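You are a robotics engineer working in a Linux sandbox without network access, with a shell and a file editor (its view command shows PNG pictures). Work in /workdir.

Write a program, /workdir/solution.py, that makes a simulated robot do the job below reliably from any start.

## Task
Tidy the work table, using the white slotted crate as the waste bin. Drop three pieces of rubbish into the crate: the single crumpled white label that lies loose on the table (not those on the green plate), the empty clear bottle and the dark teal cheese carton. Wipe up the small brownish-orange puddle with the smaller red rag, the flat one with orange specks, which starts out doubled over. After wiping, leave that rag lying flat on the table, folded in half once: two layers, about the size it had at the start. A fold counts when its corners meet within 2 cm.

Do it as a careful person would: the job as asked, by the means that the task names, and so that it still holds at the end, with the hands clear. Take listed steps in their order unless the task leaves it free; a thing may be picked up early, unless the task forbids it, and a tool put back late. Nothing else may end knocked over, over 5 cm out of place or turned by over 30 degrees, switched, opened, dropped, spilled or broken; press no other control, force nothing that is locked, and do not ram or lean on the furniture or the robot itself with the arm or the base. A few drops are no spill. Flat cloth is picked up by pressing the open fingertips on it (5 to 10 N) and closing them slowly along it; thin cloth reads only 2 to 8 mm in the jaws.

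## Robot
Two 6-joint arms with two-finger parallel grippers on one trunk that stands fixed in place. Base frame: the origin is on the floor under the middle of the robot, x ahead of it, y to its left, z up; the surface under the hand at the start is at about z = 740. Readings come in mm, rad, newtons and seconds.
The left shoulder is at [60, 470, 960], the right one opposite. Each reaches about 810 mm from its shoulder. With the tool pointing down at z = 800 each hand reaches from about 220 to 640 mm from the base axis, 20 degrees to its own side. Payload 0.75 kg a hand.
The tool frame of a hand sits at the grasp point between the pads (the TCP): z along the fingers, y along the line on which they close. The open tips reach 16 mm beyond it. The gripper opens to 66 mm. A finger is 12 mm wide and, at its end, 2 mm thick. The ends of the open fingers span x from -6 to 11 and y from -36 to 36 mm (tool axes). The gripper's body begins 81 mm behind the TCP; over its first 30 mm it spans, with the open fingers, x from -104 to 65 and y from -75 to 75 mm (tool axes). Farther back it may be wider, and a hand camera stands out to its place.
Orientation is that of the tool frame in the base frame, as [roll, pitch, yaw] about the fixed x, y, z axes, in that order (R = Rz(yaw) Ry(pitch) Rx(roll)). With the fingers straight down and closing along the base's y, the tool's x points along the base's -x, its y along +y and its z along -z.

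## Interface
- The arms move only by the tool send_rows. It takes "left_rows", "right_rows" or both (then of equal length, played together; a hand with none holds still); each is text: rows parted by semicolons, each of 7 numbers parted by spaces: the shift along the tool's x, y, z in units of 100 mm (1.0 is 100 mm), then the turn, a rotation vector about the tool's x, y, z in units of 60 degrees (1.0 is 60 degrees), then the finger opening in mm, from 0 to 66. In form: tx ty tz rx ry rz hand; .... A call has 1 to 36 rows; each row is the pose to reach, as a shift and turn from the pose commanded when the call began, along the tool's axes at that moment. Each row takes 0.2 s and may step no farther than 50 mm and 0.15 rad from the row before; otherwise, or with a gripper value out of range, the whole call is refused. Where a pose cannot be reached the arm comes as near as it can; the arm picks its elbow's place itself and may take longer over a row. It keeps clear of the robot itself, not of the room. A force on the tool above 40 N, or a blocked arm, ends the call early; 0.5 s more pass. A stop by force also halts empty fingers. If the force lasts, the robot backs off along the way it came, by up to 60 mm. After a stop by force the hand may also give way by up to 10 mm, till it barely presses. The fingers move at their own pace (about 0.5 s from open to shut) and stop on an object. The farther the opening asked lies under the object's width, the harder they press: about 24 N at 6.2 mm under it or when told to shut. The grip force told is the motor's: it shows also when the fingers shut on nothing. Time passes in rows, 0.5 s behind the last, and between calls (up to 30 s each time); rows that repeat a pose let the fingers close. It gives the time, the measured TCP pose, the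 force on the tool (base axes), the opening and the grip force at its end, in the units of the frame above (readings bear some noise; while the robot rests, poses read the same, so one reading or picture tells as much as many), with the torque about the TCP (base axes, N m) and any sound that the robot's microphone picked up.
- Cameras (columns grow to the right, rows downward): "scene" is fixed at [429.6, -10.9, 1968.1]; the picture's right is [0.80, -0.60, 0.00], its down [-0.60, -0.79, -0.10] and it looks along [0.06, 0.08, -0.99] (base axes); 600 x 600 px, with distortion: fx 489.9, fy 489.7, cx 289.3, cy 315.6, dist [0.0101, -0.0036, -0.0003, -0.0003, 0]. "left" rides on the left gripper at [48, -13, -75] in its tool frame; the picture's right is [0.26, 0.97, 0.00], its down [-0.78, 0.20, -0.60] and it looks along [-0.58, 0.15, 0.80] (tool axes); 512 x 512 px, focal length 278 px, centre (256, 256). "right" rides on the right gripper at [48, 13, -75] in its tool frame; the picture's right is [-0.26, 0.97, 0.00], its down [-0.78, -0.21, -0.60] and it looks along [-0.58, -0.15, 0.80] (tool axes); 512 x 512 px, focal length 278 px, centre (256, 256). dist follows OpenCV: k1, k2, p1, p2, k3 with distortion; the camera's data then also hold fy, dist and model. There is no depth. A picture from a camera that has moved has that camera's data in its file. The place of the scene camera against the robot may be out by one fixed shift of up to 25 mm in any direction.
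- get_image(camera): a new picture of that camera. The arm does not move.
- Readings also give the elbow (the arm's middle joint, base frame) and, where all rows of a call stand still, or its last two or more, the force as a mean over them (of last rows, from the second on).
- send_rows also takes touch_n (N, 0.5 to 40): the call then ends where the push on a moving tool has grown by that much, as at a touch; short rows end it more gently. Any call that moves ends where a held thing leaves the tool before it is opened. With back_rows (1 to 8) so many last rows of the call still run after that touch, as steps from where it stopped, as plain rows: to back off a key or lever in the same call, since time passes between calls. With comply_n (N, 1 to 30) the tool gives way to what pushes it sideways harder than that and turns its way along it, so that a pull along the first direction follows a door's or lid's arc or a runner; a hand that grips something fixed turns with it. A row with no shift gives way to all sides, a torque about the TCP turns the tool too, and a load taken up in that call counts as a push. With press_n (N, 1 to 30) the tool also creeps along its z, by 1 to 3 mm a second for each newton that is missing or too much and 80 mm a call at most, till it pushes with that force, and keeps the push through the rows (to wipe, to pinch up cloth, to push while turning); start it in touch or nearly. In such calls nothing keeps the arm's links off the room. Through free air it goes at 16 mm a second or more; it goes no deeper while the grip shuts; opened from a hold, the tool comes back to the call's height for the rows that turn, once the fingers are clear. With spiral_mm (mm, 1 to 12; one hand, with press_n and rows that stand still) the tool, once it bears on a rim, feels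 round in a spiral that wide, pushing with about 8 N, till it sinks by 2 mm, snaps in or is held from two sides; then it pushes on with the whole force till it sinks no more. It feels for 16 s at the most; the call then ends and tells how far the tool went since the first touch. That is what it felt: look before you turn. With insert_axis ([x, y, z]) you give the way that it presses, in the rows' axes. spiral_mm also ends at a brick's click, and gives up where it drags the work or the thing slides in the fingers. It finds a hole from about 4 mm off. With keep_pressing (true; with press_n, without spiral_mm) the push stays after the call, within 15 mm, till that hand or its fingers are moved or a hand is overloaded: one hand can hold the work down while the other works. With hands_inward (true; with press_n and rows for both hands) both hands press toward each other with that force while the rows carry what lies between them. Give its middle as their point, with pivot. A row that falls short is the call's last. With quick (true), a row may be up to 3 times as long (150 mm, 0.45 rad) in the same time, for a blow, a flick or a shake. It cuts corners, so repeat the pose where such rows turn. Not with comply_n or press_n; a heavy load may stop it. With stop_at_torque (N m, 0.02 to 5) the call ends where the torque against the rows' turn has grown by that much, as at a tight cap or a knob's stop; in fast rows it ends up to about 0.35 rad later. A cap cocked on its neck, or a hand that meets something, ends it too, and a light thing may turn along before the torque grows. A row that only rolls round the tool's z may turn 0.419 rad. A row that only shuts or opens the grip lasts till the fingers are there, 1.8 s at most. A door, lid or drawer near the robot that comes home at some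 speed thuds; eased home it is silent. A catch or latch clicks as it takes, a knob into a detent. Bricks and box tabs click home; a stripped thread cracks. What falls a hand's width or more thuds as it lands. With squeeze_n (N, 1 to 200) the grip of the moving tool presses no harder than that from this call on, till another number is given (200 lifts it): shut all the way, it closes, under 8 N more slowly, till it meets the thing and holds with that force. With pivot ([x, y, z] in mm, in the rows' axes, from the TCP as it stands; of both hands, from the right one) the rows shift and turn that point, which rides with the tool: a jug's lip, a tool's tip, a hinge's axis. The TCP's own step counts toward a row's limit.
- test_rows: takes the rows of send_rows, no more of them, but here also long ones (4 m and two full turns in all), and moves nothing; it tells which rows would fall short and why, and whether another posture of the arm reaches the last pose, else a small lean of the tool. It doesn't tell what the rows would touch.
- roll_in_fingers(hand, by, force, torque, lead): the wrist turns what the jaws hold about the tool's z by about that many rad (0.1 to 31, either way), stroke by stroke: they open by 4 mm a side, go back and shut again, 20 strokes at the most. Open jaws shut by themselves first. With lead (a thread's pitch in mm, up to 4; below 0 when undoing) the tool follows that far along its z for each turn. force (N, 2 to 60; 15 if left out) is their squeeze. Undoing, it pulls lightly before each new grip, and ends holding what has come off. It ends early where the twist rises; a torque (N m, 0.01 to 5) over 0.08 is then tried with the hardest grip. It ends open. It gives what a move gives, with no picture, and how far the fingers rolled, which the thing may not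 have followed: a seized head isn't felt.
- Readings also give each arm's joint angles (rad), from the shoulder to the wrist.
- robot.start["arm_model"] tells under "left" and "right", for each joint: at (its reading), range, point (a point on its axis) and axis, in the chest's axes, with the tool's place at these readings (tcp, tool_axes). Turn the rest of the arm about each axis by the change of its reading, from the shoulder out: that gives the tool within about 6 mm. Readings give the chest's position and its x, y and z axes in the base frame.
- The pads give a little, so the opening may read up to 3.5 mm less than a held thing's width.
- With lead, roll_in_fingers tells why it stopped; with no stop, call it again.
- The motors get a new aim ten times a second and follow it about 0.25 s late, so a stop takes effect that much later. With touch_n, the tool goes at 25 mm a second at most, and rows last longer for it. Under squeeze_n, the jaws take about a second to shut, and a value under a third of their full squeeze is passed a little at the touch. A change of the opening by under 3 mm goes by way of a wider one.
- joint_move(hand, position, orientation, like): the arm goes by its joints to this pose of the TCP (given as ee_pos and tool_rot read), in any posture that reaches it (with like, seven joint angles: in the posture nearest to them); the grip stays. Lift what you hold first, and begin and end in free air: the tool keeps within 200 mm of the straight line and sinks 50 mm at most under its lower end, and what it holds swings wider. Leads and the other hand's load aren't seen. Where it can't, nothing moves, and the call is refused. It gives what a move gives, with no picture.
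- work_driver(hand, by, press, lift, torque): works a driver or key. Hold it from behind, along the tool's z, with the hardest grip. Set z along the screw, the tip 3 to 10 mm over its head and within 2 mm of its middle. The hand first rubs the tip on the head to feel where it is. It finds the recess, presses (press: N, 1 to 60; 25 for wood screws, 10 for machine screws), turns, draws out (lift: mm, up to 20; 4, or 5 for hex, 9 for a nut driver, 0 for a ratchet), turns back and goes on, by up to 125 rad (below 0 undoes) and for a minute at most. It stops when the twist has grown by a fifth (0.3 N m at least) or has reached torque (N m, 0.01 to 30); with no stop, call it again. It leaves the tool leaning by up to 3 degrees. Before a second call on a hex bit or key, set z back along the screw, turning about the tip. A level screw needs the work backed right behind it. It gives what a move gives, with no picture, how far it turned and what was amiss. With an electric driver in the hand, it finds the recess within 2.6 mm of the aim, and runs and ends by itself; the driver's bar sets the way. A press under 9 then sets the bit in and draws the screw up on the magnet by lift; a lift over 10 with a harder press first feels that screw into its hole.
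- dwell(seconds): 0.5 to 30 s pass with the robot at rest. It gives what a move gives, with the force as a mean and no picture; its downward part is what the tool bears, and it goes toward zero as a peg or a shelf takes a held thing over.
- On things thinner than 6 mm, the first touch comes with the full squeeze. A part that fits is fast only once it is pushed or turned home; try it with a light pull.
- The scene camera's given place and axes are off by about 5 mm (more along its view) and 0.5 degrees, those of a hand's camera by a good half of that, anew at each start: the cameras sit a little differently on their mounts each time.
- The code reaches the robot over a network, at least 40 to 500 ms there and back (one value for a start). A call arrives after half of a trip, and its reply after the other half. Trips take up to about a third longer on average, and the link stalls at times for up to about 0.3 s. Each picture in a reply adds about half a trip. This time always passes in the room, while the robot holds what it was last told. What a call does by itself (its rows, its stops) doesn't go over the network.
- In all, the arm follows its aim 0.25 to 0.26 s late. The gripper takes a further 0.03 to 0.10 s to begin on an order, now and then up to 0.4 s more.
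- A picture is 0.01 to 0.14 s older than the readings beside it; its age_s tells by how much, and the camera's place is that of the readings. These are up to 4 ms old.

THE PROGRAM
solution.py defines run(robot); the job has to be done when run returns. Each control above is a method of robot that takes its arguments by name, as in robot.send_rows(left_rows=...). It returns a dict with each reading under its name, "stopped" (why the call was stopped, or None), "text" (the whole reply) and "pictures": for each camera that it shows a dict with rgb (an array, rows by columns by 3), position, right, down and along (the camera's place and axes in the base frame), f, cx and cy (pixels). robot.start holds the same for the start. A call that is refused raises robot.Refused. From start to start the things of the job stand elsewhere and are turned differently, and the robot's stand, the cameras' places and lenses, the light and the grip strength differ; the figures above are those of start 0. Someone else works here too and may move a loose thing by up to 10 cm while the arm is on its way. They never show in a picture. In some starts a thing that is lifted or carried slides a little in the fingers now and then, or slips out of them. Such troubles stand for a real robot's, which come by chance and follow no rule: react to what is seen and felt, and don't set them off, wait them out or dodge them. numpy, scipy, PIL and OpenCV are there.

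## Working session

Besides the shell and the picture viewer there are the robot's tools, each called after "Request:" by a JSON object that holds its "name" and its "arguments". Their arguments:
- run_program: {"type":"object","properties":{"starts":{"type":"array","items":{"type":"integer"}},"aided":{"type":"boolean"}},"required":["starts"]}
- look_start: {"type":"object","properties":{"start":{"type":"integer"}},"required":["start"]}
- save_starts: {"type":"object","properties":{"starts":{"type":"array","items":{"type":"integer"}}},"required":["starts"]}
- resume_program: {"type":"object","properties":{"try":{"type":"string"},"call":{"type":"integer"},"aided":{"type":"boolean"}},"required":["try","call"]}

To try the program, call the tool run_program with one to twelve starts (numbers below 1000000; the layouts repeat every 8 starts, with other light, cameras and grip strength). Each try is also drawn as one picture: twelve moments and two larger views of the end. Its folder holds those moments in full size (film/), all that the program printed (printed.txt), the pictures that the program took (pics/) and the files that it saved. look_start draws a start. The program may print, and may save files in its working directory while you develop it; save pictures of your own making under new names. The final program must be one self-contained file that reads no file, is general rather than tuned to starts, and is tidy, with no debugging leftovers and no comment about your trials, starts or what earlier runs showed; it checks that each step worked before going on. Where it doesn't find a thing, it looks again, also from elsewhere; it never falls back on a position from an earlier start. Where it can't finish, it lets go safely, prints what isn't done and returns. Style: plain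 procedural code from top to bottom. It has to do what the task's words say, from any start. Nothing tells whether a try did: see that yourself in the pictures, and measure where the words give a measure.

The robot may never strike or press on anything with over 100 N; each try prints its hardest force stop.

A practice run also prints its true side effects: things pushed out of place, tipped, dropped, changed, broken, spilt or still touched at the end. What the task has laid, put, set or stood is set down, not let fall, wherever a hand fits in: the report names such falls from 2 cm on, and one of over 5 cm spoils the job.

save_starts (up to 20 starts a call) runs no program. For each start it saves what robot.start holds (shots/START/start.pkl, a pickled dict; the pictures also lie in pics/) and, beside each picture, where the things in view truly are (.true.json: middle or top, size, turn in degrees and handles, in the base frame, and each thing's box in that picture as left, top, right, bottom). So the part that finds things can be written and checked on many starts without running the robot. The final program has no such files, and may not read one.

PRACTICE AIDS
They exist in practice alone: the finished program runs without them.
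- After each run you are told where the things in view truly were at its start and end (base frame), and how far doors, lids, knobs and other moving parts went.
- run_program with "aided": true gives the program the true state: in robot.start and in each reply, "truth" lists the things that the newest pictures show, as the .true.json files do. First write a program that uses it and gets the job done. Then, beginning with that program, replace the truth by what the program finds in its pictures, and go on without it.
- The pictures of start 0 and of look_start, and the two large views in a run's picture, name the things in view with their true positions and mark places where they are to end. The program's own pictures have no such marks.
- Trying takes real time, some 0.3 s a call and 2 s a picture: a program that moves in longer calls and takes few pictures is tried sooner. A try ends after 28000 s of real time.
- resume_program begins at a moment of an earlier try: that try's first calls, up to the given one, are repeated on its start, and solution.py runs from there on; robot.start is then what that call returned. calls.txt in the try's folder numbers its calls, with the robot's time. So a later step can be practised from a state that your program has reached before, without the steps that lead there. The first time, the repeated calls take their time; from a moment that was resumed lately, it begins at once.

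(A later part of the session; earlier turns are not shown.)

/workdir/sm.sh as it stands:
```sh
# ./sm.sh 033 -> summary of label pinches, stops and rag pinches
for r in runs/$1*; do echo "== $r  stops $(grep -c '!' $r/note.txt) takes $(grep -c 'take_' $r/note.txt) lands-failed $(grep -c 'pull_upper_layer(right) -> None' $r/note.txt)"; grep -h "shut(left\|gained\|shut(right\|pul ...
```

Request:
{"name": "run_program", "arguments": {"starts": [104,105,106,107,108,109,110,111], "aided": true}}

```text
start 104: the program ran to its end; ended at 347 s after 161 calls; force stops 0; side effects: none; picture: runs/037_start104/film.png
truly, at the start (base frame, mm): crumpled label middle [360.0, 200.0, 742.0], its own corners [[342.0, 220.0, 740.0], [338.0, 183.0, 742.0], [378.0, 180.0, 742.0], [382.0, 216.0, 740.0]], 100% lying open; slotted crate middle [785.0, 331.0, 812.0], turned -6.0 degrees; empty bottle middle [432.0, 248.0, 817.0], turned -44.0 degrees; cheese carton middle [320.0, 100.0, 757.0], turned -90.0 degrees; small rag middle [380.0, -20.0, 742.0], its own corners [[278.0, -24.0, 740.0], [300.0, -20.0, 743.0], [465.0, -64.0, 744.0], [446.0, -92.0, 740.0]], 69% lying open; white work table top [587.0, -84.0, 740.0], turned -90.0 degrees; bottle cap middle [432.0, 248.0, 888.0], turned -44.0 degrees; paper label middle [526.0, -175.0, 750.0], its own corners [[505.0, -192.0, 756.0], [510.0, -153.0, 756.0], [548.0, -157.0, 746.0], [543.0, -197.0, 745.0]], 100% lying open; glue cap middle [461.0, -271.0, 753.0], turned -57.0 degrees; paper label middle [542.0, -142.0, 751.0], its own corners [[557.0, -165.0, 745.0], [565.0, -126.0, 748.0], [528.0, -120.0, 762.0], [518.0, -157.0, 753.0]], 100% lying open; paper label middle [540.0, -152.0, 751.0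], its own corners [[516.0, -141.0, 761.0], [552.0, -126.0, 752.0], [566.0, -163.0, 746.0], [528.0, -177.0, 749.0]], 100% lying open; paper label middle [537.0, -206.0, 748.0], its own corners [[516.0, -188.0, 753.0], [520.0, -228.0, 753.0], [559.0, -224.0, 746.0], [554.0, -184.0, 743.0]], 100% lying open; paper label middle [581.0, -115.0, 750.0], its own corners [[608.0, -107.0, 750.0], [573.0, -89.0, 759.0], [554.0, -123.0, 751.0], [589.0, -141.0, 743.0]], 100% lying open; paper label middle [565.0, -163.0, 745.0], its own corners [[575.0, -189.0, 744.0], [591.0, -152.0, 744.0], [554.0, -137.0, 749.0], [539.0, -174.0, 748.0]], 100% lying open; paper label middle [545.0, -219.0, 748.0], its own corners [[521.0, -204.0, 751.0], [531.0, -243.0, 753.0], [569.0, -233.0, 746.0], [559.0, -194.0, 745.0]], 100% lying open; paper label middle [554.0, -193.0, 745.0], its own corners [[566.0, -219.0, 744.0], [529.0, -205.0, 750.0], [543.0, -168.0, 746.0], [580.0, -182.0, 743.0]], 100% lying open
truly, at the end (base frame, mm): crumpled label middle [774.0, 392.0, 751.0], its own corners [[782.0, 376.0, 752.0], [788.0, 397.0, 762.0], [773.0, 410.0, 749.0], [757.0, 385.0, 762.0]], 54% lying open; slotted crate middle [785.0, 331.0, 812.0], turned -6.0 degrees; empty bottle middle [728.0, 250.0, 769.0], turned -109.0 degrees; cheese carton middle [820.0, 448.0, 762.0], turned 4.0 degrees; small rag middle [331.0, -224.0, 743.0], its own corners [[234.0, -229.0, 743.0], [245.0, -225.0, 743.0], [404.0, -285.0, 744.0], [397.0, -288.0, 740.0]], 60% lying open; white work table top [587.0, -84.0, 740.0], turned -90.0 degrees; large rag middle [320.0, -520.0, 751.0], its own corners [[279.0, -423.0, 740.0], [336.0, -616.0, 740.0], [389.0, -596.0, 740.0], [337.0, -421.0, 740.0]], 43% lying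 open; paper strip middle [551.0, -431.0, 740.0], its own corners [[562.0, -424.0, 741.0], [522.0, -434.0, 740.0], [524.0, -441.0, 740.0], [578.0, -431.0, 741.0]], 100% lying open; glue cap middle [461.0, -271.0, 753.0], turned -57.0 degrees
TRUE [10. -6.  6. -4.] = [12.  9.] top 757 open 0.6 calls 162 cpu 32

start 105: the program ran to its end; ended at 285 s after 155 calls; force stops 0; side effects: none; picture: runs/037_start105/film.png
truly, at the start (base frame, mm): crumpled label middle [360.0, 250.0, 742.0], its own corners [[342.0, 270.0, 740.0], [338.0, 233.0, 742.0], [378.0, 230.0, 742.0], [382.0, 266.0, 740.0]], 100% lying open; slotted crate middle [785.0, 295.0, 812.0], turned -91.0 degrees; empty bottle middle [426.0, 203.0, 817.0], turned -29.0 degrees; cheese carton middle [320.0, 150.0, 757.0], turned -90.0 degrees; small rag middle [380.0, 30.0, 742.0], its own corners [[278.0, 26.0, 740.0], [300.0, 30.0, 743.0], [465.0, -14.0, 744.0], [446.0, -42.0, 740.0]], 69% lying open; white work table top [587.0, -34.0, 740.0], turned -90.0 degrees; bottle cap middle [426.0, 203.0, 888.0], turned -29.0 degrees; glue cap middle [461.0, -221.0, 753.0], turned -57.0 degrees; paper label middle [526.0, -125.0, 750.0], its own corners [[505.0, -142.0, 756.0], [510.0, -103.0, 756.0], [548.0, -107.0, 746.0], [543.0, -147.0, 745.0]], 100% lying open; paper label middle [540.0, -102.0, 751.0], its own corners [[516.0, -91.0, 761.0], [552.0, -76.0, 752.0], [566.0, -113.0, 746.0], [528.0, -127.0, 749.0]], 100% lying open; paper label middle [542.0, -92.0, 751.0], its own corners [[557.0, -115.0, 745.0], [565.0, -76.0, 748.0], [528.0, -70.0, 762.0], [518.0, -107.0, 753.0]], 100% lying open; paper label middle [537.0, -156.0, 748.0], its own corners [[516.0, -138.0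, 753.0], [520.0, -178.0, 753.0], [559.0, -174.0, 746.0], [554.0, -134.0, 743.0]], 100% lying open; paper label middle [545.0, -169.0, 748.0], its own corners [[521.0, -154.0, 751.0], [531.0, -193.0, 753.0], [569.0, -183.0, 746.0], [559.0, -144.0, 745.0]], 100% lying open; paper label middle [554.0, -143.0, 745.0], its own corners [[566.0, -169.0, 744.0], [529.0, -155.0, 750.0], [543.0, -118.0, 746.0], [580.0, -132.0, 743.0]], 100% lying open; paper label middle [565.0, -113.0, 745.0], its own corners [[575.0, -139.0, 744.0], [591.0, -102.0, 744.0], [554.0, -87.0, 749.0], [539.0, -124.0, 748.0]], 100% lying open; paper label middle [567.0, -119.0, 746.0], its own corners [[545.0, -137.0, 746.0], [585.0, -141.0, 744.0], [589.0, -101.0, 745.0], [549.0, -98.0, 749.0]], 100% lying open
truly, at the end (base frame, mm): crumpled label middle [977.0, 227.0, 754.0], its own corners [[993.0, 217.0, 752.0], [967.0, 214.0, 745.0], [971.0, 244.0, 745.0], [985.0, 232.0, 771.0]], 44% lying open; slotted crate middle [785.0, 295.0, 812.0], turned -91.0 degrees; empty bottle middle [673.0, 359.0, 769.0], turned -149.0 degrees; cheese carton middle [782.0, 360.0, 762.0], turned -6.0 degrees; small rag middle [332.0, -176.0, 743.0], its own corners [[234.0, -175.0, 740.0], [246.0, -175.0, 742.0], [405.0, -238.0, 744.0], [399.0, -241.0, 740.0]], 60% lying open; white work table top [587.0, -34.0, 740.0], turned -90.0 degrees; large rag middle [320.0, -470.0, 751.0], its own corners [[279.0, -373.0, 740.0], [336.0, -566.0, 740.0], [389.0, -546.0, 740.0], [337.0, -371.0, 740.0]], 43% lying open; paper strip middle [551.0, -381.0, 740.0], its own corners [[562.0, -374.0, 741.0], [522.0, -384.0, 740.0], [524.0, -391.0, 740.0], [578.0, -381.0, 741.0]], 100% lying open; bottle cap middle [637.0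, 420.0, 768.0], turned -149.0 degrees; glue cap middle [461.0, -221.0, 753.0], turned -57.0 degrees
solution.py:276: RuntimeWarning: invalid value encountered in cast
  hull = cv2.convexHull(np.int32(pixels(view, view['tcp'] + corners @ tool.T)))
TRUE [12. -2.  5. -4.] = [12.  8.] top 759 open 0.6 calls 156 cpu 30

start 106: the program ran to its end; ended at 279 s after 168 calls; force stops 0; side effects: none; picture: runs/037_start106/film.png
truly, at the start (base frame, mm): crumpled label middle [360.0, 250.0, 742.0], its own corners [[342.0, 270.0, 740.0], [338.0, 234.0, 742.0], [378.0, 230.0, 742.0], [382.0, 266.0, 740.0]], 100% lying open; slotted crate middle [751.0, 270.0, 812.0], turned 91.0 degrees; empty bottle middle [428.0, 197.0, 817.0], turned -171.0 degrees; cheese carton middle [320.0, 150.0, 757.0], turned -90.0 degrees; small rag middle [380.0, 30.0, 742.0], its own corners [[278.0, 26.0, 740.0], [300.0, 30.0, 743.0], [465.0, -14.0, 744.0], [446.0, -42.0, 740.0]], 69% lying open; white work table top [588.0, -33.0, 740.0], turned -90.0 degrees; bottle cap middle [428.0, 197.0, 888.0], turned -171.0 degrees; glue cap middle [461.0, -221.0, 753.0], turned -56.0 degrees; paper label middle [526.0, -125.0, 750.0], its own corners [[505.0, -142.0, 756.0], [510.0, -102.0, 756.0], [548.0, -107.0, 746.0], [543.0, -147.0, 745.0]], 100% lying open; paper label middle [542.0, -91.0, 751.0], its own corners [[557.0, -115.0, 745.0], [565.0, -76.0, 748.0], [528.0, -69.0, 762.0], [518.0, -107.0, 753.0]], 100% lying open; paper label middle [540.0, -101.0, 751.0], its own corners [[516.0, -91.0, 761.0], [552.0, -76.0, 752.0], [566.0, -112.0, 746.0], [528.0, -127.0, 749.0]], 100% lying open; paper label middle [537.0, -156.0, 748.0], its own corners [[516.0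, -138.0, 753.0], [520.0, -178.0, 753.0], [559.0, -173.0, 746.0], [554.0, -134.0, 743.0]], 100% lying open; paper label middle [545.0, -168.0, 748.0], its own corners [[521.0, -154.0, 751.0], [531.0, -192.0, 753.0], [569.0, -183.0, 746.0], [559.0, -144.0, 745.0]], 100% lying open; paper label middle [554.0, -143.0, 745.0], its own corners [[566.0, -169.0, 744.0], [529.0, -155.0, 750.0], [543.0, -117.0, 746.0], [580.0, -132.0, 743.0]], 100% lying open; paper label middle [565.0, -113.0, 745.0], its own corners [[575.0, -139.0, 744.0], [591.0, -102.0, 744.0], [554.0, -87.0, 749.0], [539.0, -124.0, 748.0]], 100% lying open; paper label middle [581.0, -65.0, 750.0], its own corners [[608.0, -57.0, 750.0], [573.0, -39.0, 759.0], [554.0, -73.0, 751.0], [589.0, -91.0, 743.0]], 100% lying open
truly, at the end (base frame, mm): crumpled label middle [699.0, 230.0, 749.0], its own corners [[724.0, 233.0, 749.0], [701.0, 242.0, 747.0], [679.0, 233.0, 761.0], [696.0, 206.0, 746.0]], 70% lying open; slotted crate middle [751.0, 270.0, 812.0], turned 91.0 degrees; empty bottle middle [626.0, 299.0, 822.0], turned 177.0 degrees; cheese carton middle [773.0, 362.0, 762.0], turned -17.0 degrees; small rag middle [324.0, -168.0, 743.0], its own corners [[226.0, -170.0, 741.0], [238.0, -167.0, 742.0], [397.0, -227.0, 744.0], [390.0, -233.0, 740.0]], 60% lying open; white work table top [588.0, -33.0, 740.0], turned -90.0 degrees; large rag middle [320.0, -470.0, 751.0], its own corners [[279.0, -373.0, 740.0], [336.0, -566.0, 740.0], [389.0, -545.0, 740.0], [337.0, -370.0, 740.0]], 43% lying open; paper strip middle [551.0, -381.0, 740.0], its own corners [[562.0, -374.0, 741.0], [522.0, -384.0, 740.0], [524.0, -390.0, 740.0], [578.0, -381.0, 741.0]], 100% lying open; bottle cap middle [626.0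, 299.0, 893.0], turned 177.0 degrees; glue cap middle [461.0, -221.0, 753.0], turned -56.0 degrees
TRUE [11. -5.  6. -7.] = [12. 10.] top 757 open 0.6 calls 169 cpu 31

start 107: the program ran to its end; ended at 287 s after 162 calls; force stops 0; side effects: none; picture: runs/037_start107/film.png
truly, at the start (base frame, mm): crumpled label middle [360.0, 200.0, 742.0], its own corners [[342.0, 220.0, 740.0], [338.0, 183.0, 742.0], [378.0, 180.0, 742.0], [382.0, 216.0, 740.0]], 100% lying open; slotted crate middle [751.0, 328.0, 812.0], turned -99.0 degrees; empty bottle middle [443.0, 228.0, 817.0], turned -32.0 degrees; cheese carton middle [320.0, 100.0, 757.0], turned -90.0 degrees; small rag middle [380.0, -20.0, 742.0], its own corners [[278.0, -24.0, 740.0], [300.0, -20.0, 743.0], [465.0, -64.0, 744.0], [446.0, -92.0, 740.0]], 69% lying open; white work table top [587.0, -84.0, 740.0], turned -90.0 degrees; bottle cap middle [443.0, 228.0, 888.0], turned -32.0 degrees; paper label middle [542.0, -142.0, 751.0], its own corners [[557.0, -165.0, 745.0], [565.0, -126.0, 748.0], [528.0, -120.0, 762.0], [518.0, -157.0, 753.0]], 100% lying open; paper label middle [526.0, -175.0, 750.0], its own corners [[505.0, -192.0, 756.0], [510.0, -153.0, 756.0], [548.0, -157.0, 746.0], [543.0, -197.0, 745.0]], 100% lying open; paper label middle [540.0, -152.0, 751.0], its own corners [[516.0, -141.0, 761.0], [552.0, -126.0, 752.0], [566.0, -163.0, 746.0], [528.0, -177.0, 749.0]], 100% lying open; glue cap middle [461.0, -271.0, 753.0], turned -57.0 degrees; paper label middle [537.0, -206.0, 748.0], its own corners [[516.0, -188.0, 753.0], [520.0, -228.0, 753.0], [559.0, -224.0, 746.0], [554.0, -184.0, 743.0]], 100% lying open; paper label middle [581.0, -115.0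, 750.0], its own corners [[608.0, -107.0, 750.0], [573.0, -89.0, 759.0], [554.0, -123.0, 751.0], [589.0, -141.0, 743.0]], 100% lying open; paper label middle [565.0, -163.0, 745.0], its own corners [[575.0, -189.0, 744.0], [591.0, -152.0, 744.0], [554.0, -137.0, 749.0], [539.0, -174.0, 748.0]], 100% lying open; bottle cap middle [690.0, -64.0, 888.0], turned -94.0 degrees; paper label middle [554.0, -193.0, 745.0], its own corners [[566.0, -219.0, 744.0], [529.0, -205.0, 750.0], [543.0, -168.0, 746.0], [580.0, -182.0, 743.0]], 100% lying open
truly, at the end (base frame, mm): crumpled label middle [754.0, 368.0, 749.0], its own corners [[769.0, 350.0, 748.0], [775.0, 377.0, 746.0], [743.0, 383.0, 752.0], [734.0, 360.0, 755.0]], 70% lying open; slotted crate middle [751.0, 328.0, 812.0], turned -99.0 degrees; empty bottle middle [600.0, 372.0, 769.0], turned 6.0 degrees; cheese carton middle [814.0, 234.0, 762.0], turned -16.0 degrees; small rag middle [329.0, -227.0, 743.0], its own corners [[230.0, -227.0, 740.0], [244.0, -229.0, 743.0], [404.0, -287.0, 744.0], [396.0, -290.0, 740.0]], 60% lying open; white work table top [587.0, -84.0, 740.0], turned -90.0 degrees; large rag middle [320.0, -520.0, 751.0], its own corners [[279.0, -423.0, 740.0], [336.0, -616.0, 740.0], [389.0, -596.0, 740.0], [337.0, -421.0, 740.0]], 43% lying open; paper strip middle [551.0, -431.0, 740.0], its own corners [[562.0, -424.0, 741.0], [522.0, -434.0, 740.0], [524.0, -441.0, 740.0], [578.0, -431.0, 741.0]], 100% lying open; bottle cap middle [592.0, 443.0, 769.0], turned 6.0 degrees; glue cap middle [461.0, -271.0, 753.0], turned -57.0 degrees
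TRUE [14. -0.  7. -4.] = [14.  9.] top 756 open 0.6 calls 163 cpu 32

start 108: the program ran to its end; ended at 445 s after 274 calls; force stops 1, the hardest at 40 N; side effects: none; picture: runs/037_start108/film.png
truly, at the start (base frame, mm): crumpled label middle [360.0, 350.0, 742.0], its own corners [[342.0, 370.0, 740.0], [338.0, 334.0, 742.0], [378.0, 330.0, 742.0], [382.0, 366.0, 740.0]], 100% lying open; slotted crate middle [716.0, 372.0, 812.0], turned -90.0 degrees; empty bottle middle [411.0, 251.0, 817.0], turned 167.0 degrees; cheese carton middle [320.0, 250.0, 757.0], turned -90.0 degrees; small rag middle [380.0, 130.0, 742.0], its own corners [[278.0, 126.0, 740.0], [300.0, 130.0, 743.0], [465.0, 86.0, 744.0], [446.0, 58.0, 740.0]], 69% lying open; white work table top [588.0, 67.0, 740.0], turned -90.0 degrees; bottle cap middle [411.0, 251.0, 888.0], turned 167.0 degrees; large rag middle [320.0, -370.0, 751.0], its own corners [[279.0, -273.0, 740.0], [336.0, -466.0, 740.0], [389.0, -445.0, 740.0], [337.0, -270.0, 740.0]], 43% lying open; paper strip middle [551.0, -281.0, 740.0], its own corners [[562.0, -274.0, 741.0], [522.0, -284.0, 740.0], [524.0, -290.0, 740.0], [578.0, -281.0, 741.0]], 100% lying open; label sheet middle [701.0, -394.0, 741.0], its own corners [[560.0, -267.0, 740.0], [530.0, -475.0, 740.0], [840.0, -520.0, 746.0], [870.0, -313.0, 751.0]], 100% lying open; paper strip middle [706.0, -343.0, 741.0], its own corners [[593.0, -338.0, 741.0], [593.0, -341.0, 741.0], [815.0, -360.0, 744.0], [767.0, -340.0, 741.0]], 100% lying open
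truly, at the end (base frame, mm): crumpled label middle [711.0, 364.0, 749.0], its own corners [[731.0, 367.0, 759.0], [716.0, 389.0, 750.0], [686.0, 363.0, 755.0], [715.0, 340.0, 749.0]], 88% lying open; slotted crate middle [715.0, 370.0, 812.0], turned -90.0 degrees; empty bottle middle [598.0, 351.0, 822.0], turned -173.0 degrees; cheese carton middle [684.0, 444.0, 762.0], turned -9.0 degrees; small rag middle [312.0, -103.0, 744.0], its own corners [[225.0, -149.0, 742.0], [240.0, -134.0, 743.0], [406.0, -118.0, 747.0], [379.0, -146.0, 746.0]], 56% lying open; white work table top [588.0, 67.0, 740.0], turned -90.0 degrees; large rag middle [320.0, -370.0, 751.0], its own corners [[279.0, -273.0, 740.0], [336.0, -466.0, 740.0], [389.0, -445.0, 740.0], [337.0, -270.0, 740.0]], 43% lying open; bottle cap middle [598.0, 351.0, 893.0], turned -173.0 degrees
Not done: folding the rag: the corners of the rag are 20 and 14 mm apart
TRUE [ 18. -12.  32. -22.] = [21. 39.] top 754 open 0.56 calls 275 cpu 44

start 109: the program ran to its end; ended at 318 s after 185 calls; force stops 0; side effects: none; picture: runs/037_start109/film.png
truly, at the start (base frame, mm): crumpled label middle [360.0, 200.0, 742.0], its own corners [[342.0, 220.0, 740.0], [338.0, 184.0, 742.0], [378.0, 180.0, 742.0], [382.0, 216.0, 740.0]], 100% lying open; slotted crate middle [708.0, 359.0, 812.0], turned -60.0 degrees; empty bottle middle [521.0, 8.0, 817.0], turned 78.0 degrees; cheese carton middle [320.0, 100.0, 757.0], turned -90.0 degrees; small rag middle [380.0, -20.0, 742.0], its own corners [[278.0, -24.0, 740.0], [300.0, -20.0, 743.0], [465.0, -64.0, 744.0], [446.0, -92.0, 740.0]], 69% lying open; white work table top [588.0, -83.0, 740.0], turned -90.0 degrees; bottle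 cap middle [521.0, 8.0, 888.0], turned 78.0 degrees; glue cap middle [461.0, -271.0, 753.0], turned -56.0 degrees; paper label middle [526.0, -175.0, 750.0], its own corners [[505.0, -192.0, 756.0], [510.0, -152.0, 756.0], [548.0, -157.0, 746.0], [543.0, -197.0, 745.0]], 100% lying open; paper label middle [542.0, -141.0, 751.0], its own corners [[557.0, -165.0, 745.0], [565.0, -126.0, 748.0], [528.0, -119.0, 762.0], [518.0, -157.0, 753.0]], 100% lying open; paper label middle [540.0, -151.0, 751.0], its own corners [[516.0, -141.0, 761.0], [552.0, -126.0, 752.0], [566.0, -162.0, 746.0], [528.0, -177.0, 749.0]], 100% lying open
truly, at the end (base frame, mm): crumpled label middle [772.0, 288.0, 749.0], its own corners [[764.0, 270.0, 750.0], [784.0, 276.0, 757.0], [787.0, 296.0, 755.0], [759.0, 303.0, 760.0]], 59% lying open; slotted crate middle [708.0, 359.0, 812.0], turned -60.0 degrees; empty bottle middle [651.0, 226.0, 769.0], turned 92.0 degrees; cheese carton middle [779.0, 440.0, 762.0], turned 13.0 degrees; small rag middle [328.0, -228.0, 743.0], its own corners [[231.0, -240.0, 744.0], [242.0, -233.0, 743.0], [405.0, -283.0, 744.0], [399.0, -287.0, 740.0]], 60% lying open; white work table top [588.0, -83.0, 740.0], turned -90.0 degrees; large rag middle [320.0, -520.0, 751.0], its own corners [[279.0, -423.0, 740.0], [336.0, -616.0, 740.0], [389.0, -595.0, 740.0], [337.0, -420.0, 740.0]], 43% lying open; paper strip middle [551.0, -431.0, 740.0], its own corners [[562.0, -424.0, 741.0], [522.0, -434.0, 740.0], [524.0, -440.0, 740.0], [578.0, -431.0, 741.0]], 100% lying open; glue cap middle [461.0, -271.0, 753.0], turned -56.0 degrees
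TRUE [10. -8.  6. -4.] = [13.  8.] top 756 open 0.6 calls 186 cpu 35

start 110: the program ran to its end; ended at 526 s after 293 calls; force stops 0; side effects: none; picture: runs/037_start110/film.png
truly, at the start (base frame, mm): crumpled label middle [360.0, 250.0, 742.0], its own corners [[342.0, 270.0, 740.0], [338.0, 233.0, 742.0], [378.0, 230.0, 742.0], [382.0, 266.0, 740.0]], 100% lying open; slotted crate middle [762.0, 375.0, 812.0], turned 119.0 degrees; empty bottle middle [436.0, 212.0, 817.0], turned 24.0 degrees; cheese carton middle [320.0, 150.0, 757.0], turned -90.0 degrees; small rag middle [380.0, 30.0, 742.0], its own corners [[278.0, 26.0, 740.0], [300.0, 30.0, 743.0], [465.0, -14.0, 744.0], [446.0, -42.0, 740.0]], 69% lying open; white work table top [587.0, -34.0, 740.0], turned -90.0 degrees; bottle cap middle [436.0, 212.0, 888.0], turned 24.0 degrees; paper label middle [526.0, -125.0, 750.0], its own corners [[505.0, -142.0, 756.0], [510.0, -103.0, 756.0], [548.0, -107.0, 746.0], [543.0, -147.0, 745.0]], 100% lying open; paper label middle [542.0, -92.0, 751.0], its own corners [[557.0, -115.0, 745.0], [565.0, -76.0, 748.0], [528.0, -70.0, 762.0], [518.0, -107.0, 753.0]], 100% lying open; paper label middle [540.0, -102.0, 751.0], its own corners [[516.0, -91.0, 761.0], [552.0, -76.0, 752.0], [566.0, -113.0, 746.0], [528.0, -127.0, 749.0]], 100% lying open; glue cap middle [461.0, -221.0, 753.0], turned -57.0 degrees; paper label middle [537.0, -156.0, 748.0], its own corners [[516.0, -138.0, 753.0], [520.0, -178.0, 753.0], [559.0, -174.0, 746.0], [554.0, -134.0, 743.0]], 100% lying open; paper label middle [581.0, -65.0, 750.0], its own corners [[608.0, -57.0, 750.0], [573.0, -39.0, 759.0], [554.0, -73.0, 751.0], [589.0, -91.0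, 743.0]], 100% lying open; paper label middle [554.0, -143.0, 745.0], its own corners [[566.0, -169.0, 744.0], [529.0, -155.0, 750.0], [543.0, -118.0, 746.0], [580.0, -132.0, 743.0]], 100% lying open; paper label middle [545.0, -169.0, 748.0], its own corners [[521.0, -154.0, 751.0], [531.0, -193.0, 753.0], [569.0, -183.0, 746.0], [559.0, -144.0, 745.0]], 100% lying open; bottle cap middle [690.0, -14.0, 888.0], turned -94.0 degrees
truly, at the end (base frame, mm): crumpled label middle [733.0, 297.0, 753.0], its own corners [[724.0, 301.0, 769.0], [739.0, 313.0, 748.0], [715.0, 287.0, 751.0], [748.0, 285.0, 756.0]], 46% lying open; slotted crate middle [762.0, 375.0, 812.0], turned 119.0 degrees; empty bottle middle [649.0, 357.0, 822.0], turned 48.0 degrees; cheese carton middle [808.0, 441.0, 762.0], turned 1.0 degrees; small rag middle [329.0, -194.0, 743.0], its own corners [[235.0, -208.0, 740.0], [255.0, -210.0, 742.0], [405.0, -252.0, 743.0], [395.0, -251.0, 740.0]], 57% lying open; white work table top [587.0, -34.0, 740.0], turned -90.0 degrees; large rag middle [320.0, -470.0, 751.0], its own corners [[279.0, -373.0, 740.0], [336.0, -566.0, 740.0], [389.0, -546.0, 740.0], [337.0, -371.0, 740.0]], 43% lying open; paper strip middle [551.0, -381.0, 740.0], its own corners [[562.0, -374.0, 741.0], [522.0, -384.0, 740.0], [524.0, -391.0, 740.0], [578.0, -381.0, 741.0]], 100% lying open; bottle cap middle [649.0, 357.0, 893.0], turned 48.0 degrees; glue cap middle [461.0, -221.0, 753.0], turned -57.0 degrees
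TRUE [20.  1. 10.  0.] = [20. 10.] top 753 open 0.57 calls 294 cpu 44

start 111: the program ran to its end; ended at 786 s after 372 calls; force stops 0; side effects: none; picture: runs/037_start111/film.png
truly, at the start (base frame, mm): crumpled label middle [360.0, 200.0, 742.0], its own corners [[342.0, 220.0, 740.0], [338.0, 183.0, 742.0], [378.0, 180.0, 742.0], [382.0, 216.0, 740.0]], 100% lying open; slotted crate middle [760.0, 337.0, 812.0], turned -150.0 degrees; empty bottle middle [445.0, 132.0, 817.0], turned 116.0 degrees; cheese carton middle [320.0, 100.0, 757.0], turned -90.0 degrees; small rag middle [380.0, -20.0, 742.0], its own corners [[278.0, -24.0, 740.0], [300.0, -20.0, 743.0], [465.0, -64.0, 744.0], [446.0, -92.0, 740.0]], 69% lying open; white work table top [587.0, -84.0, 740.0], turned -90.0 degrees; bottle cap middle [445.0, 132.0, 888.0], turned 116.0 degrees; glue cap middle [461.0, -271.0, 753.0], turned -57.0 degrees; paper label middle [526.0, -175.0, 750.0], its own corners [[505.0, -192.0, 756.0], [510.0, -153.0, 756.0], [548.0, -157.0, 746.0], [543.0, -197.0, 745.0]], 100% lying open; paper label middle [542.0, -142.0, 751.0], its own corners [[557.0, -165.0, 745.0], [565.0, -126.0, 748.0], [528.0, -120.0, 762.0], [518.0, -157.0, 753.0]], 100% lying open; paper label middle [540.0, -152.0, 751.0], its own corners [[516.0, -141.0, 761.0], [552.0, -126.0, 752.0], [566.0, -163.0, 746.0], [528.0, -177.0, 749.0]], 100% lying open; paper label middle [537.0, -206.0, 748.0], its own corners [[516.0, -188.0, 753.0], [520.0, -228.0, 753.0], [559.0, -224.0, 746.0], [554.0, -184.0, 743.0]], 100% lying open; paper label middle [545.0, -219.0, 748.0], its own corners [[521.0, -204.0, 751.0], [531.0, -243.0, 753.0], [569.0, -233.0, 746.0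], [559.0, -194.0, 745.0]], 100% lying open; paper label middle [554.0, -193.0, 745.0], its own corners [[566.0, -219.0, 744.0], [529.0, -205.0, 750.0], [543.0, -168.0, 746.0], [580.0, -182.0, 743.0]], 100% lying open; paper label middle [565.0, -163.0, 745.0], its own corners [[575.0, -189.0, 744.0], [591.0, -152.0, 744.0], [554.0, -137.0, 749.0], [539.0, -174.0, 748.0]], 100% lying open; paper label middle [581.0, -115.0, 750.0], its own corners [[608.0, -107.0, 750.0], [573.0, -89.0, 759.0], [554.0, -123.0, 751.0], [589.0, -141.0, 743.0]], 100% lying open
truly, at the end (base frame, mm): crumpled label middle [628.0, 284.0, 751.0], its own corners [[629.0, 308.0, 750.0], [612.0, 284.0, 762.0], [627.0, 269.0, 757.0], [646.0, 291.0, 746.0]], 60% lying open; slotted crate middle [744.0, 331.0, 812.0], turned -148.0 degrees; empty bottle middle [772.0, 279.0, 769.0], turned -106.0 degrees; cheese carton middle [816.0, 347.0, 762.0], turned -9.0 degrees; small rag middle [334.0, -230.0, 743.0], its own corners [[235.0, -227.0, 740.0], [249.0, -232.0, 742.0], [409.0, -292.0, 744.0], [398.0, -296.0, 740.0]], 60% lying open; white work table top [587.0, -84.0, 740.0], turned -90.0 degrees; large rag middle [320.0, -520.0, 751.0], its own corners [[279.0, -423.0, 740.0], [336.0, -616.0, 740.0], [389.0, -596.0, 740.0], [337.0, -421.0, 740.0]], 43% lying open; paper strip middle [551.0, -431.0, 740.0], its own corners [[562.0, -424.0, 741.0], [522.0, -434.0, 740.0], [524.0, -441.0, 740.0], [578.0, -431.0, 741.0]], 100% lying open; glue cap middle [461.0, -271.0, 753.0], turned -57.0 degrees
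Not done: binning the label: the label is neither on the table nor to be seen in the crate
TRUE [15.  2. 10. -6.] = [15. 12.] top 755 open 0.6 calls 373 cpu 69
```

```bash
cd /workdir; ./sm.sh 037 | sed 's/crate_has_gained([a-z]*) ->/G/g'; cut -c1-150 runs/037_start111/note.txt | sed -n 5,50p
```

```text
== runs/037_start104  stops 0 takes 3 lands-failed 0
 shut(left 5) -> None at [360.3 190.4 757.2] w 4.4 g 2.4| G True | G True | G True | shut(rig
== runs/037_start105  stops 0 takes 3 lands-failed 0
 shut(left 5) -> None at [366.  251.5 757.2] w 1.5 g 29.3| G True | G True | G True | shut(ri
== runs/037_start106  stops 0 takes 3 lands-failed 0
 shut(left 5) -> None at [351.3 239.8 755.9] w 1.3 g 32.7| G True | G True | G True | shut(ri
== runs/037_start107  stops 0 takes 3 lands-failed 0
 shut(left 5) -> None at [353.1 187.9 755.5] w 1.5 g 14.8| G True | G True | G True | shut(ri
== runs/037_start108  stops 1 takes 3 lands-failed 0
 shut(left 5) -> None at [361.9 352.4 758.3] w 0.7 g 22.8| G True | G True | G True | shut(ri
 shut(right 3) -> None at [322.9 -80.5 759.5] w 1.3 g 0.1| L 0  [20. 38.] top 758 |  seen [19. 24.]
 shut(right 3) -> None at [323.7 -86.7 759.4] w 1.7 g 23.3| L 2  [20. 38.] top 756 |  seen [19. 27.]
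 shut(right 3) -> None at [ 275.  -119.5  759.5] w 1.7 g 19.5| L 2  [20. 39.] top 754 |  seen [19. 25.]
 shut(right 3) -> None at [353.  -85.7 759.3] w 2.0 g 23.0| L 2  [20. 39.] top 754 |  seen [20. 20.]
 shut(right 3) -> None at [387.1 -93.5 759. ] w 1.3 g 22.6| L 1  [21. 39.] top 754 |  seen [20. 14.]
== runs/037_start109  stops 0 takes 3 lands-failed 0
 shut(left 5) -> None at [368.2 192.6 757.1] w 1.3 g 33.3| G True | G True | G True | shut(ri
 shut(right 3) -> None at [ 316.9 -226.3  758. ] w 1.1 g 33.4| L 1  [13.  8.] top 756 |  seen [14.  7.]
== runs/037_start110  stops 0 takes 3 lands-failed 0
 shut(left 5) -> None at [364.4 248.4 759.9] w 1.8 g 17.0| G True | G True | G True | shut(ri
 shut(right 3) -> None at [ 316.8 -178.1  758.6] w 0.0 g 25.7| L 0  [18. 36.] top 753 |  seen [21. 36.]
 shut(right 3) -> None at [ 345.4 -187.4  758.7] w 0.2 g 33.3| L 1  [27. 20.] top 754 |  seen [23. 21.]
 shut(right 3) -> None at [ 292.3 -199.9  758.8] w 0.0 g 25.7| L 0  [26. 21.] top 755 |  seen [24. 21.]
 shut(right 3) -> None at [ 286.  -205.8  758.7] w 1.2 g 29.5| L 1  [21. 25.] top 755 |  seen [17. 25.]
 shut(right 3) -> None at [ 400.9 -218.4  758.5] w 1.2 g 33.0| L 1  [20. 10.] top 753 |  seen [17.  3.]
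== runs/037_start111  stops 2 takes 7 lands-failed 0
 shut(left 5) -> None at [368.7 197.  759.5] w 0.0 g 26.2| G False | G False | shut(left 5) -> None at [359.3 193.6 759.
 shut(right 3) -> None at [ 398.4 -274.9  757.6] w 1.6 g 0.0| L 0  [15. 12.] top 755 |  seen [14. 14.]
19 t36 seek(left find_carton) -> {middle=[322.1  93.7] long=126.0 short=55.5 angle=90.0 z=775.0} [320 100 757]
23 t45 seek(left find_bottle) -> {middle=[449.3 129.8] long=30.8 short=30.0 angle=90.0 z=897.0} [445 132 817]
29 t57 seek(left find_label) -> {middle=[363.2 189.5] long=48.3 short=41.0 angle=175.6 z=743.0} [360 200 742]
29 t57 best_grip(left label) -> P[361. 193. 755.] z[ 12. -25. -96.] 26 
33 t66 label_shift() -> [ 2.5 11. ] 
39 t90 shut(left 5) -> None at [368.7 197.  759.5] w 0.0 g 26.2
39 t90 take_label(left) -> arr at [368.7 197.  759.5] w 0.0 g 26.2
43 t95 pose_in_crate(left) -> P[754. 384. 766.] z[ 62.  -8. -78.] 
45 t103 crate_has_moved() -> False 
53 t124 put_in_crate(left label) -> False [350 194 742]
55 t127 crate_has_gained(label) -> False 
56 t129 pose_in_crate(left) -> P[711. 395. 766.] z[ 58.  -7. -81.] 
58 t133 crate_has_moved() -> False 
66 t155 put_in_crate(left label) -> False [350 194 742]
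68 t157 crate_has_gained(label) -> False 
70 t161 seek(left find_label) -> {middle=[354.  182.8] long=48.0 short=43.0 angle=180.0 z=743.0} [350 194 742]
70 t161 best_grip(left label) -> P[352. 188. 755.] z[ 12. -32. -94.] 26 
74 t170 label_shift() -> [ 4.  11.5] 
80 t190 shut(left 5) -> None at [359.3 193.6 759.8] w 0.0 g 25.0
80 t190 take_label(left) -> arr at [359.3 193.6 759.8] w 0.0 g 25.0
84 t196 pose_in_crate(left) -> P[709. 302. 766.] z[ 57. -15. -81.] 
86 t204 crate_has_moved() -> False 
  ! 90 out of reach
93 t221 put_in_crate(left label) -> False [342 189 742]
95 t224 crate_has_gained(label) -> False 
96 t227 pose_in_crate(left) -> P[742. 469. 766.] z[ 63.  -0. -78.] 
98 t231 crate_has_moved() -> False 
105 t251 put_in_crate(left label) -> False [342 189 742]
107 t253 crate_has_gained(label) -> False 
115 t267 seek(left find_label) -> {middle=[338.5 178. ] long=59.0 short=54.0 angle=180.0 z=743.0} [342 189 742]
115 t267 best_grip(left label) -> P[339. 180. 756.] z[ -2. -14. -99.] 26 
121 t279 label_shift() -> [2. 9.] 
128 t296 shut(left 5) -> None at [343.9 183.4 759.9] w 0.0 g 26.2
128 t296 take_label(left) -> arr at [343.9 183.4 759.9] w 0.0 g 26.2
134 t306 seek(left find_label) -> {middle=[332. 187.] long=48.0 short=47.0 angle=180.0 z=743.0} [330 195 742]
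134 t306 best_grip(left label) -> P[332. 187. 756.] z[   0.    0. -100.] 26 
138 t315 label_shift() -> [-0.5 10. ] 
145 t333 shut(left 5) -> None at [334.1 196.3 758.3] w 0.0 g 25.7
145 t333 take_label(left) -> arr at [334.1 196.3 758.3] w 0.0 g 25.7
153 t345 seek(left find_label) -> {middle=[323.4 197. ] long=49.0 short=48.1 angle=71.6 z=743.0} [321 203 743]
153 t345 best_grip(left label) -> P[323. 197. 756.] z[   0.    0. -100.] 26 
157 t353 label_shift() -> [ 0.5 10.5] 
164 t369 shut(left 5) -> None at [327.  207.2 758.2] w 1.4 g 32.8
164 t369 take_label(left) -> arr at [327.  207.2 758.2] w 1.4 g 32.8
167 t375 pose_in_crate(left) -> P[645. 413. 766.] z[ 58.  -6. -81.] 
169 t381 crate_has_moved() -> False 
```

```bash
cd /workdir && cut -c1-150 runs/037_start111/note.txt | sed -n '1,4p;51,66p'; for s in 108 110; do echo == $s; sed -n '/seek(right find_rag)/,$p' runs/037_start$s/note.txt | grep -v "level\|marks_now" | cut -c1-150; done
```

```text
7 t14 seek(left find_carton) -> {middle=[309.5  90.1] long=123.8 short=54.8 angle=90.0 z=775.0} [320 100 757]
11 t19 level(left [{'camera': 'left', ) -> True 
11 t19 calibrate(left) -> None [ 1.6 -4.4  0. ] [ 1.7 -0.4 -2.8]
15 t30 locate_crate() -> None {middle=[783. 321.] angle=120.0}[760 337 812]
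  ! 173 out of reach
176 t400 put_in_crate(left label) -> True [630 286 751]
178 t402 crate_has_gained(label) -> False 
179 t405 pose_in_crate(left) -> P[759. 312. 766.] z[ 72. -16. -67.] 
181 t410 crate_has_moved() -> True 
181 t410 pose_in_crate(left) -> P[751. 295. 766.] z[ 69. -17. -71.] 
183 t416 crate_has_moved() -> False 
190 t435 put_in_crate(left label) -> False [628 284 751]
192 t437 crate_has_gained(label) -> False 
216 t477 seek(left find_label) -> None [628 284 751]
222 t488 seek(left find_bottle) -> {middle=[449.  129.3] long=30.7 short=30.0 angle=90.0 z=897.0} [445 132 817]
222 t488 best_grip(left bottle) -> P[449. 129. 885.] z[   0.    0. -100.] 66.0 
231 t501 lower(left) -> True at [447.1 129.7 887.4] w 66.0 g 0.0
232 t504 take_bottle(left) -> arr at [446.3 130.1 884.8] w 29.0 g 32.4
235 t509 pose_in_crate(left) -> P[737. 229. 918.] z[ 73. -26. -63.] 
237 t519 crate_has_moved() -> False 
== 108
114 t184 seek(right find_rag) -> {middle=[377.7 128.2] long=219.6 short=104.4 angle=347.6 z=743.0} [380 130 742]
118 t186 calibrate(right) -> None [ 0.7  1.2 -0. ] [-5.   0.2  4. ]
124 t198 seek(right find_puddle) -> {middle=[339.1  -6.2] long=51.0 short=45.0 angle=90.0 z=740.0} 
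126 t200 seek(right find_rag) -> {middle=[371.8 136.3] long=216.6 short=103.3 angle=346.7 z=743.0} [380 130 742]
126 t200 best_grip(right rag) -> P[371. 100. 755.] z[  9.  40. -91.] 24 
130 t204 drift() -> [ 3.  -6.5] 
135 t212 drift() -> [ 3.5 -6. ] 
135 t212 land(right) -> True 
141 t223 still_wet(right) -> None 
143 t225 seek(right find_rag) -> {middle=[311.  -68.3] long=211.8 short=97.3 angle=357.0 z=743.0} [318 -70 742]
143 t225 fold_marks() -> seen [23. 36.] TRUE [ 22.  -8.  13. -31.] = [23. 34.] top 751 open 0.68
149 t233 drift() -> [ 3.5 -6. ] 
154 t240 drift() -> [ 2.5 -4.5] 
154 t240 land(right) -> True 
155 t244 shut(right 3) -> None at [300.6 -69.3 759.6] w 1.3 g 23.2
165 t256 pull_upper_layer(right) -> 1 TRUE [ 20.  -8.  18. -30.] = [21. 36.] top 752 open 0.62
169 t260 seek(right find_rag) -> {middle=[302.6 -79.1] long=213.2 short=92.9 angle=13.4 z=743.0} [308 -83 743]
175 t272 drift() -> [ 7. -7.] 
181 t281 drift() -> [ 7. -7.] 
181 t281 land(right) -> True 
182 t289 shut(right 3) -> None at [322.9 -80.5 759.5] w 1.3 g 0.1
188 t298 pull_upper_layer(right) -> 0 TRUE [ 18.  -8.  25. -29.] = [20. 38.] top 758 open 0.58
190 t301 seek(right find_rag) -> {middle=[301.8 -82.4] long=212.9 short=86.3 angle=10.7 z=743.0} [308 -87 744]
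194 t310 drift() -> [ 8. -7.] 
199 t317 drift() -> [11.  -6.5] 
199 t317 land(right) -> True 
200 t320 shut(right 3) -> None at [323.7 -86.7 759.4] w 1.7 g 23.3
206 t328 pull_upper_layer(right) -> 2 TRUE [ 16. -10.  24. -30.] = [20. 38.] top 756 open 0.58
208 t332 seek(right find_rag) -> {middle=[301.4 -89.7] long=213.9 short=89.2 angle=16.7 z=743.0} [307 -94 744]
212 t340 drift() -> [ 4. -7.] 
218 t350 drift() -> [ 5.5 -7.5] 
218 t350 land(right) -> True 
219 t353 shut(right 3) -> None at [ 275.  -119.5  759.5] w 1.7 g 19.5
225 t361 pull_upper_layer(right) -> 2 TRUE [ 17. -10.  25. -28.] = [20. 39.] top 754 open 0.6
227 t364 seek(right find_rag) -> {middle=[302.  -91.9] long=212.7 short=90.0 angle=22.2 z=743.0} [307 -98 744]
231 t373 drift() -> [ 7.  -6.5] 
240 t385 drift() -> [ 6. -6.] 
240 t385 land(right) -> True 
241 t389 shut(right 3) -> None at [353.  -85.7 759.3] w 2.0 g 23.0
247 t397 pull_upper_layer(right) -> 2 TRUE [ 17. -11.  27. -25.] = [20. 39.] top 754 open 0.58
249 t401 seek(right find_rag) -> {middle=[301.1 -94.7] long=212.2 short=86.5 angle=15.9 z=743.0} [ 308 -101  744]
253 t410 drift() -> [ 8. -5.] 
258 t417 drift() -> [ 7.  -5.5] 
258 t417 land(right) -> True 
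259 t421 shut(right 3) -> None at [387.1 -93.5 759. ] w 1.3 g 22.6
267 t432 pull_upper_layer(right) -> 1 TRUE [ 18. -12.  32. -22.] = [21. 39.] top 754 open 0.56
269 t435 seek(right find_rag) -> {middle=[303.8 -95.2] long=211.0 short=85.9 angle=5.2 z=743.0} [ 312 -103  744]
== 110
107 t206 seek(right find_rag) -> {middle=[378.6  26.3] long=212.5 short=98.0 angle=351.5 z=743.0} [380  30 742]
111 t210 calibrate(right) -> None [-0.4 -0.2 -0. ] [-2.1  1.5 -0. ]
117 t220 seek(right find_puddle) -> {middle=[ 344.2 -115.4] long=51.0 short=45.8 angle=90.0 z=740.0} 
119 t223 seek(right find_rag) -> {middle=[377.9  26.3] long=212.4 short=97.9 angle=351.6 z=743.0} [380  30 742]
119 t223 best_grip(right rag) -> P[378.   0. 756.] z[   0.    0. -100.] 24 
123 t228 drift() -> [-1.5 -4. ] 
132 t241 drift() -> [ 1.  -1.5] 
132 t241 land(right) -> True 
138 t253 still_wet(right) -> None 
142 t256 seek(right find_rag) -> {middle=[ 331.3 -175. ] long=211.1 short=96.4 angle=347.9 z=743.0} [ 334 -172  742]
142 t256 fold_marks() -> seen [22. 38.] TRUE [ 21.  -8.  14. -30.] = [22. 34.] top 751 open 0.68
146 t263 drift() -> [-1.5 -5.5] 
154 t276 drift() -> [-3.  -3.5] 
164 t291 drift() -> [-2.5 -4. ] 
164 t291 land(right) -> True 
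165 t300 shut(right 3) -> None at [ 316.9 -171.6  758.9] w 1.6 g 0.1
171 t310 pull_upper_layer(right) -> 0 TRUE [ 18.  -7.  18. -30.] = [19. 36.] top 752 open 0.66
173 t313 seek(right find_rag) -> {middle=[ 331.8 -177.3] long=211.2 short=95.3 angle=350.4 z=743.0} [ 334 -176  742]
177 t321 drift() -> [-2. -5.] 
183 t331 drift() -> [-4.  -3.5] 
191 t343 drift() -> [-2.5 -5.5] 
191 t343 land(right) -> True 
192 t348 shut(right 3) -> None at [ 316.8 -178.1  758.6] w 0.0 g 25.7
198 t357 pull_upper_layer(right) -> 0 TRUE [ 17.  -5.  21. -29.] = [18. 36.] top 753 open 0.63
200 t360 seek(right find_rag) -> {middle=[ 332.  -179.9] long=210.9 short=93.3 angle=352.6 z=743.0} [ 333 -179  742]
204 t369 drift() -> [-0.5 -7. ] 
210 t379 drift() -> [-0.5 -6.5] 
210 t379 land(right) -> True 
211 t383 shut(right 3) -> None at [ 345.4 -187.4  758.7] w 0.2 g 33.3
217 t392 pull_upper_layer(right) -> 1 TRUE [ 26.   7.  12. -15.] = [27. 20.] top 754 open 0.6
219 t396 seek(right find_rag) -> {middle=[ 330.9 -181.7] long=211.7 short=88.1 angle=347.2 z=743.0} [ 333 -185  743]
223 t405 drift() -> [-5. -4.] 
229 t415 drift() -> [-4.5 -3. ] 
229 t415 land(right) -> True 
230 t419 shut(right 3) -> None at [ 292.3 -199.9  758.8] w 0.0 g 25.7
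236 t428 pull_upper_layer(right) -> 0 TRUE [ 25.   6.  16. -14.] = [26. 21.] top 755 open 0.59
238 t431 seek(right find_rag) -> {middle=[ 331.1 -183.8] long=212.1 short=88.0 angle=350.6 z=743.0} [ 332 -187  743]
242 t439 drift() -> [-5.5 -4. ] 
248 t449 drift() -> [-10.  -2.] 
256 t461 drift() -> [-10.5  -2. ] 
256 t461 land(right) -> True 
257 t465 shut(right 3) -> None at [ 286.  -205.8  758.7] w 1.2 g 29.5
268 t479 pull_upper_layer(right) -> 1 TRUE [ 21.   0.  19. -15.] = [21. 25.] top 755 open 0.59
270 t482 seek(right find_rag) -> {middle=[ 331.2 -187.6] long=209.8 short=87.3 angle=359.0 z=743.0} [ 330 -189  743]
274 t491 drift() -> [-1.  -9.5] 
280 t501 drift() -> [-0.5 -8.5] 
280 t501 land(right) -> True 
281 t504 shut(right 3) -> None at [ 400.9 -218.4  758.5] w 1.2 g 33.0
290 t516 pull_upper_layer(right) -> 1 TRUE [20.  1. 10.  0.] = [20. 10.] top 753 open 0.57
292 t520 seek(right find_rag) -> {middle=[ 328.4 -187. ] long=210.3 short=82.8 angle=349.4 z=743.0} [ 329 -194  743]
```

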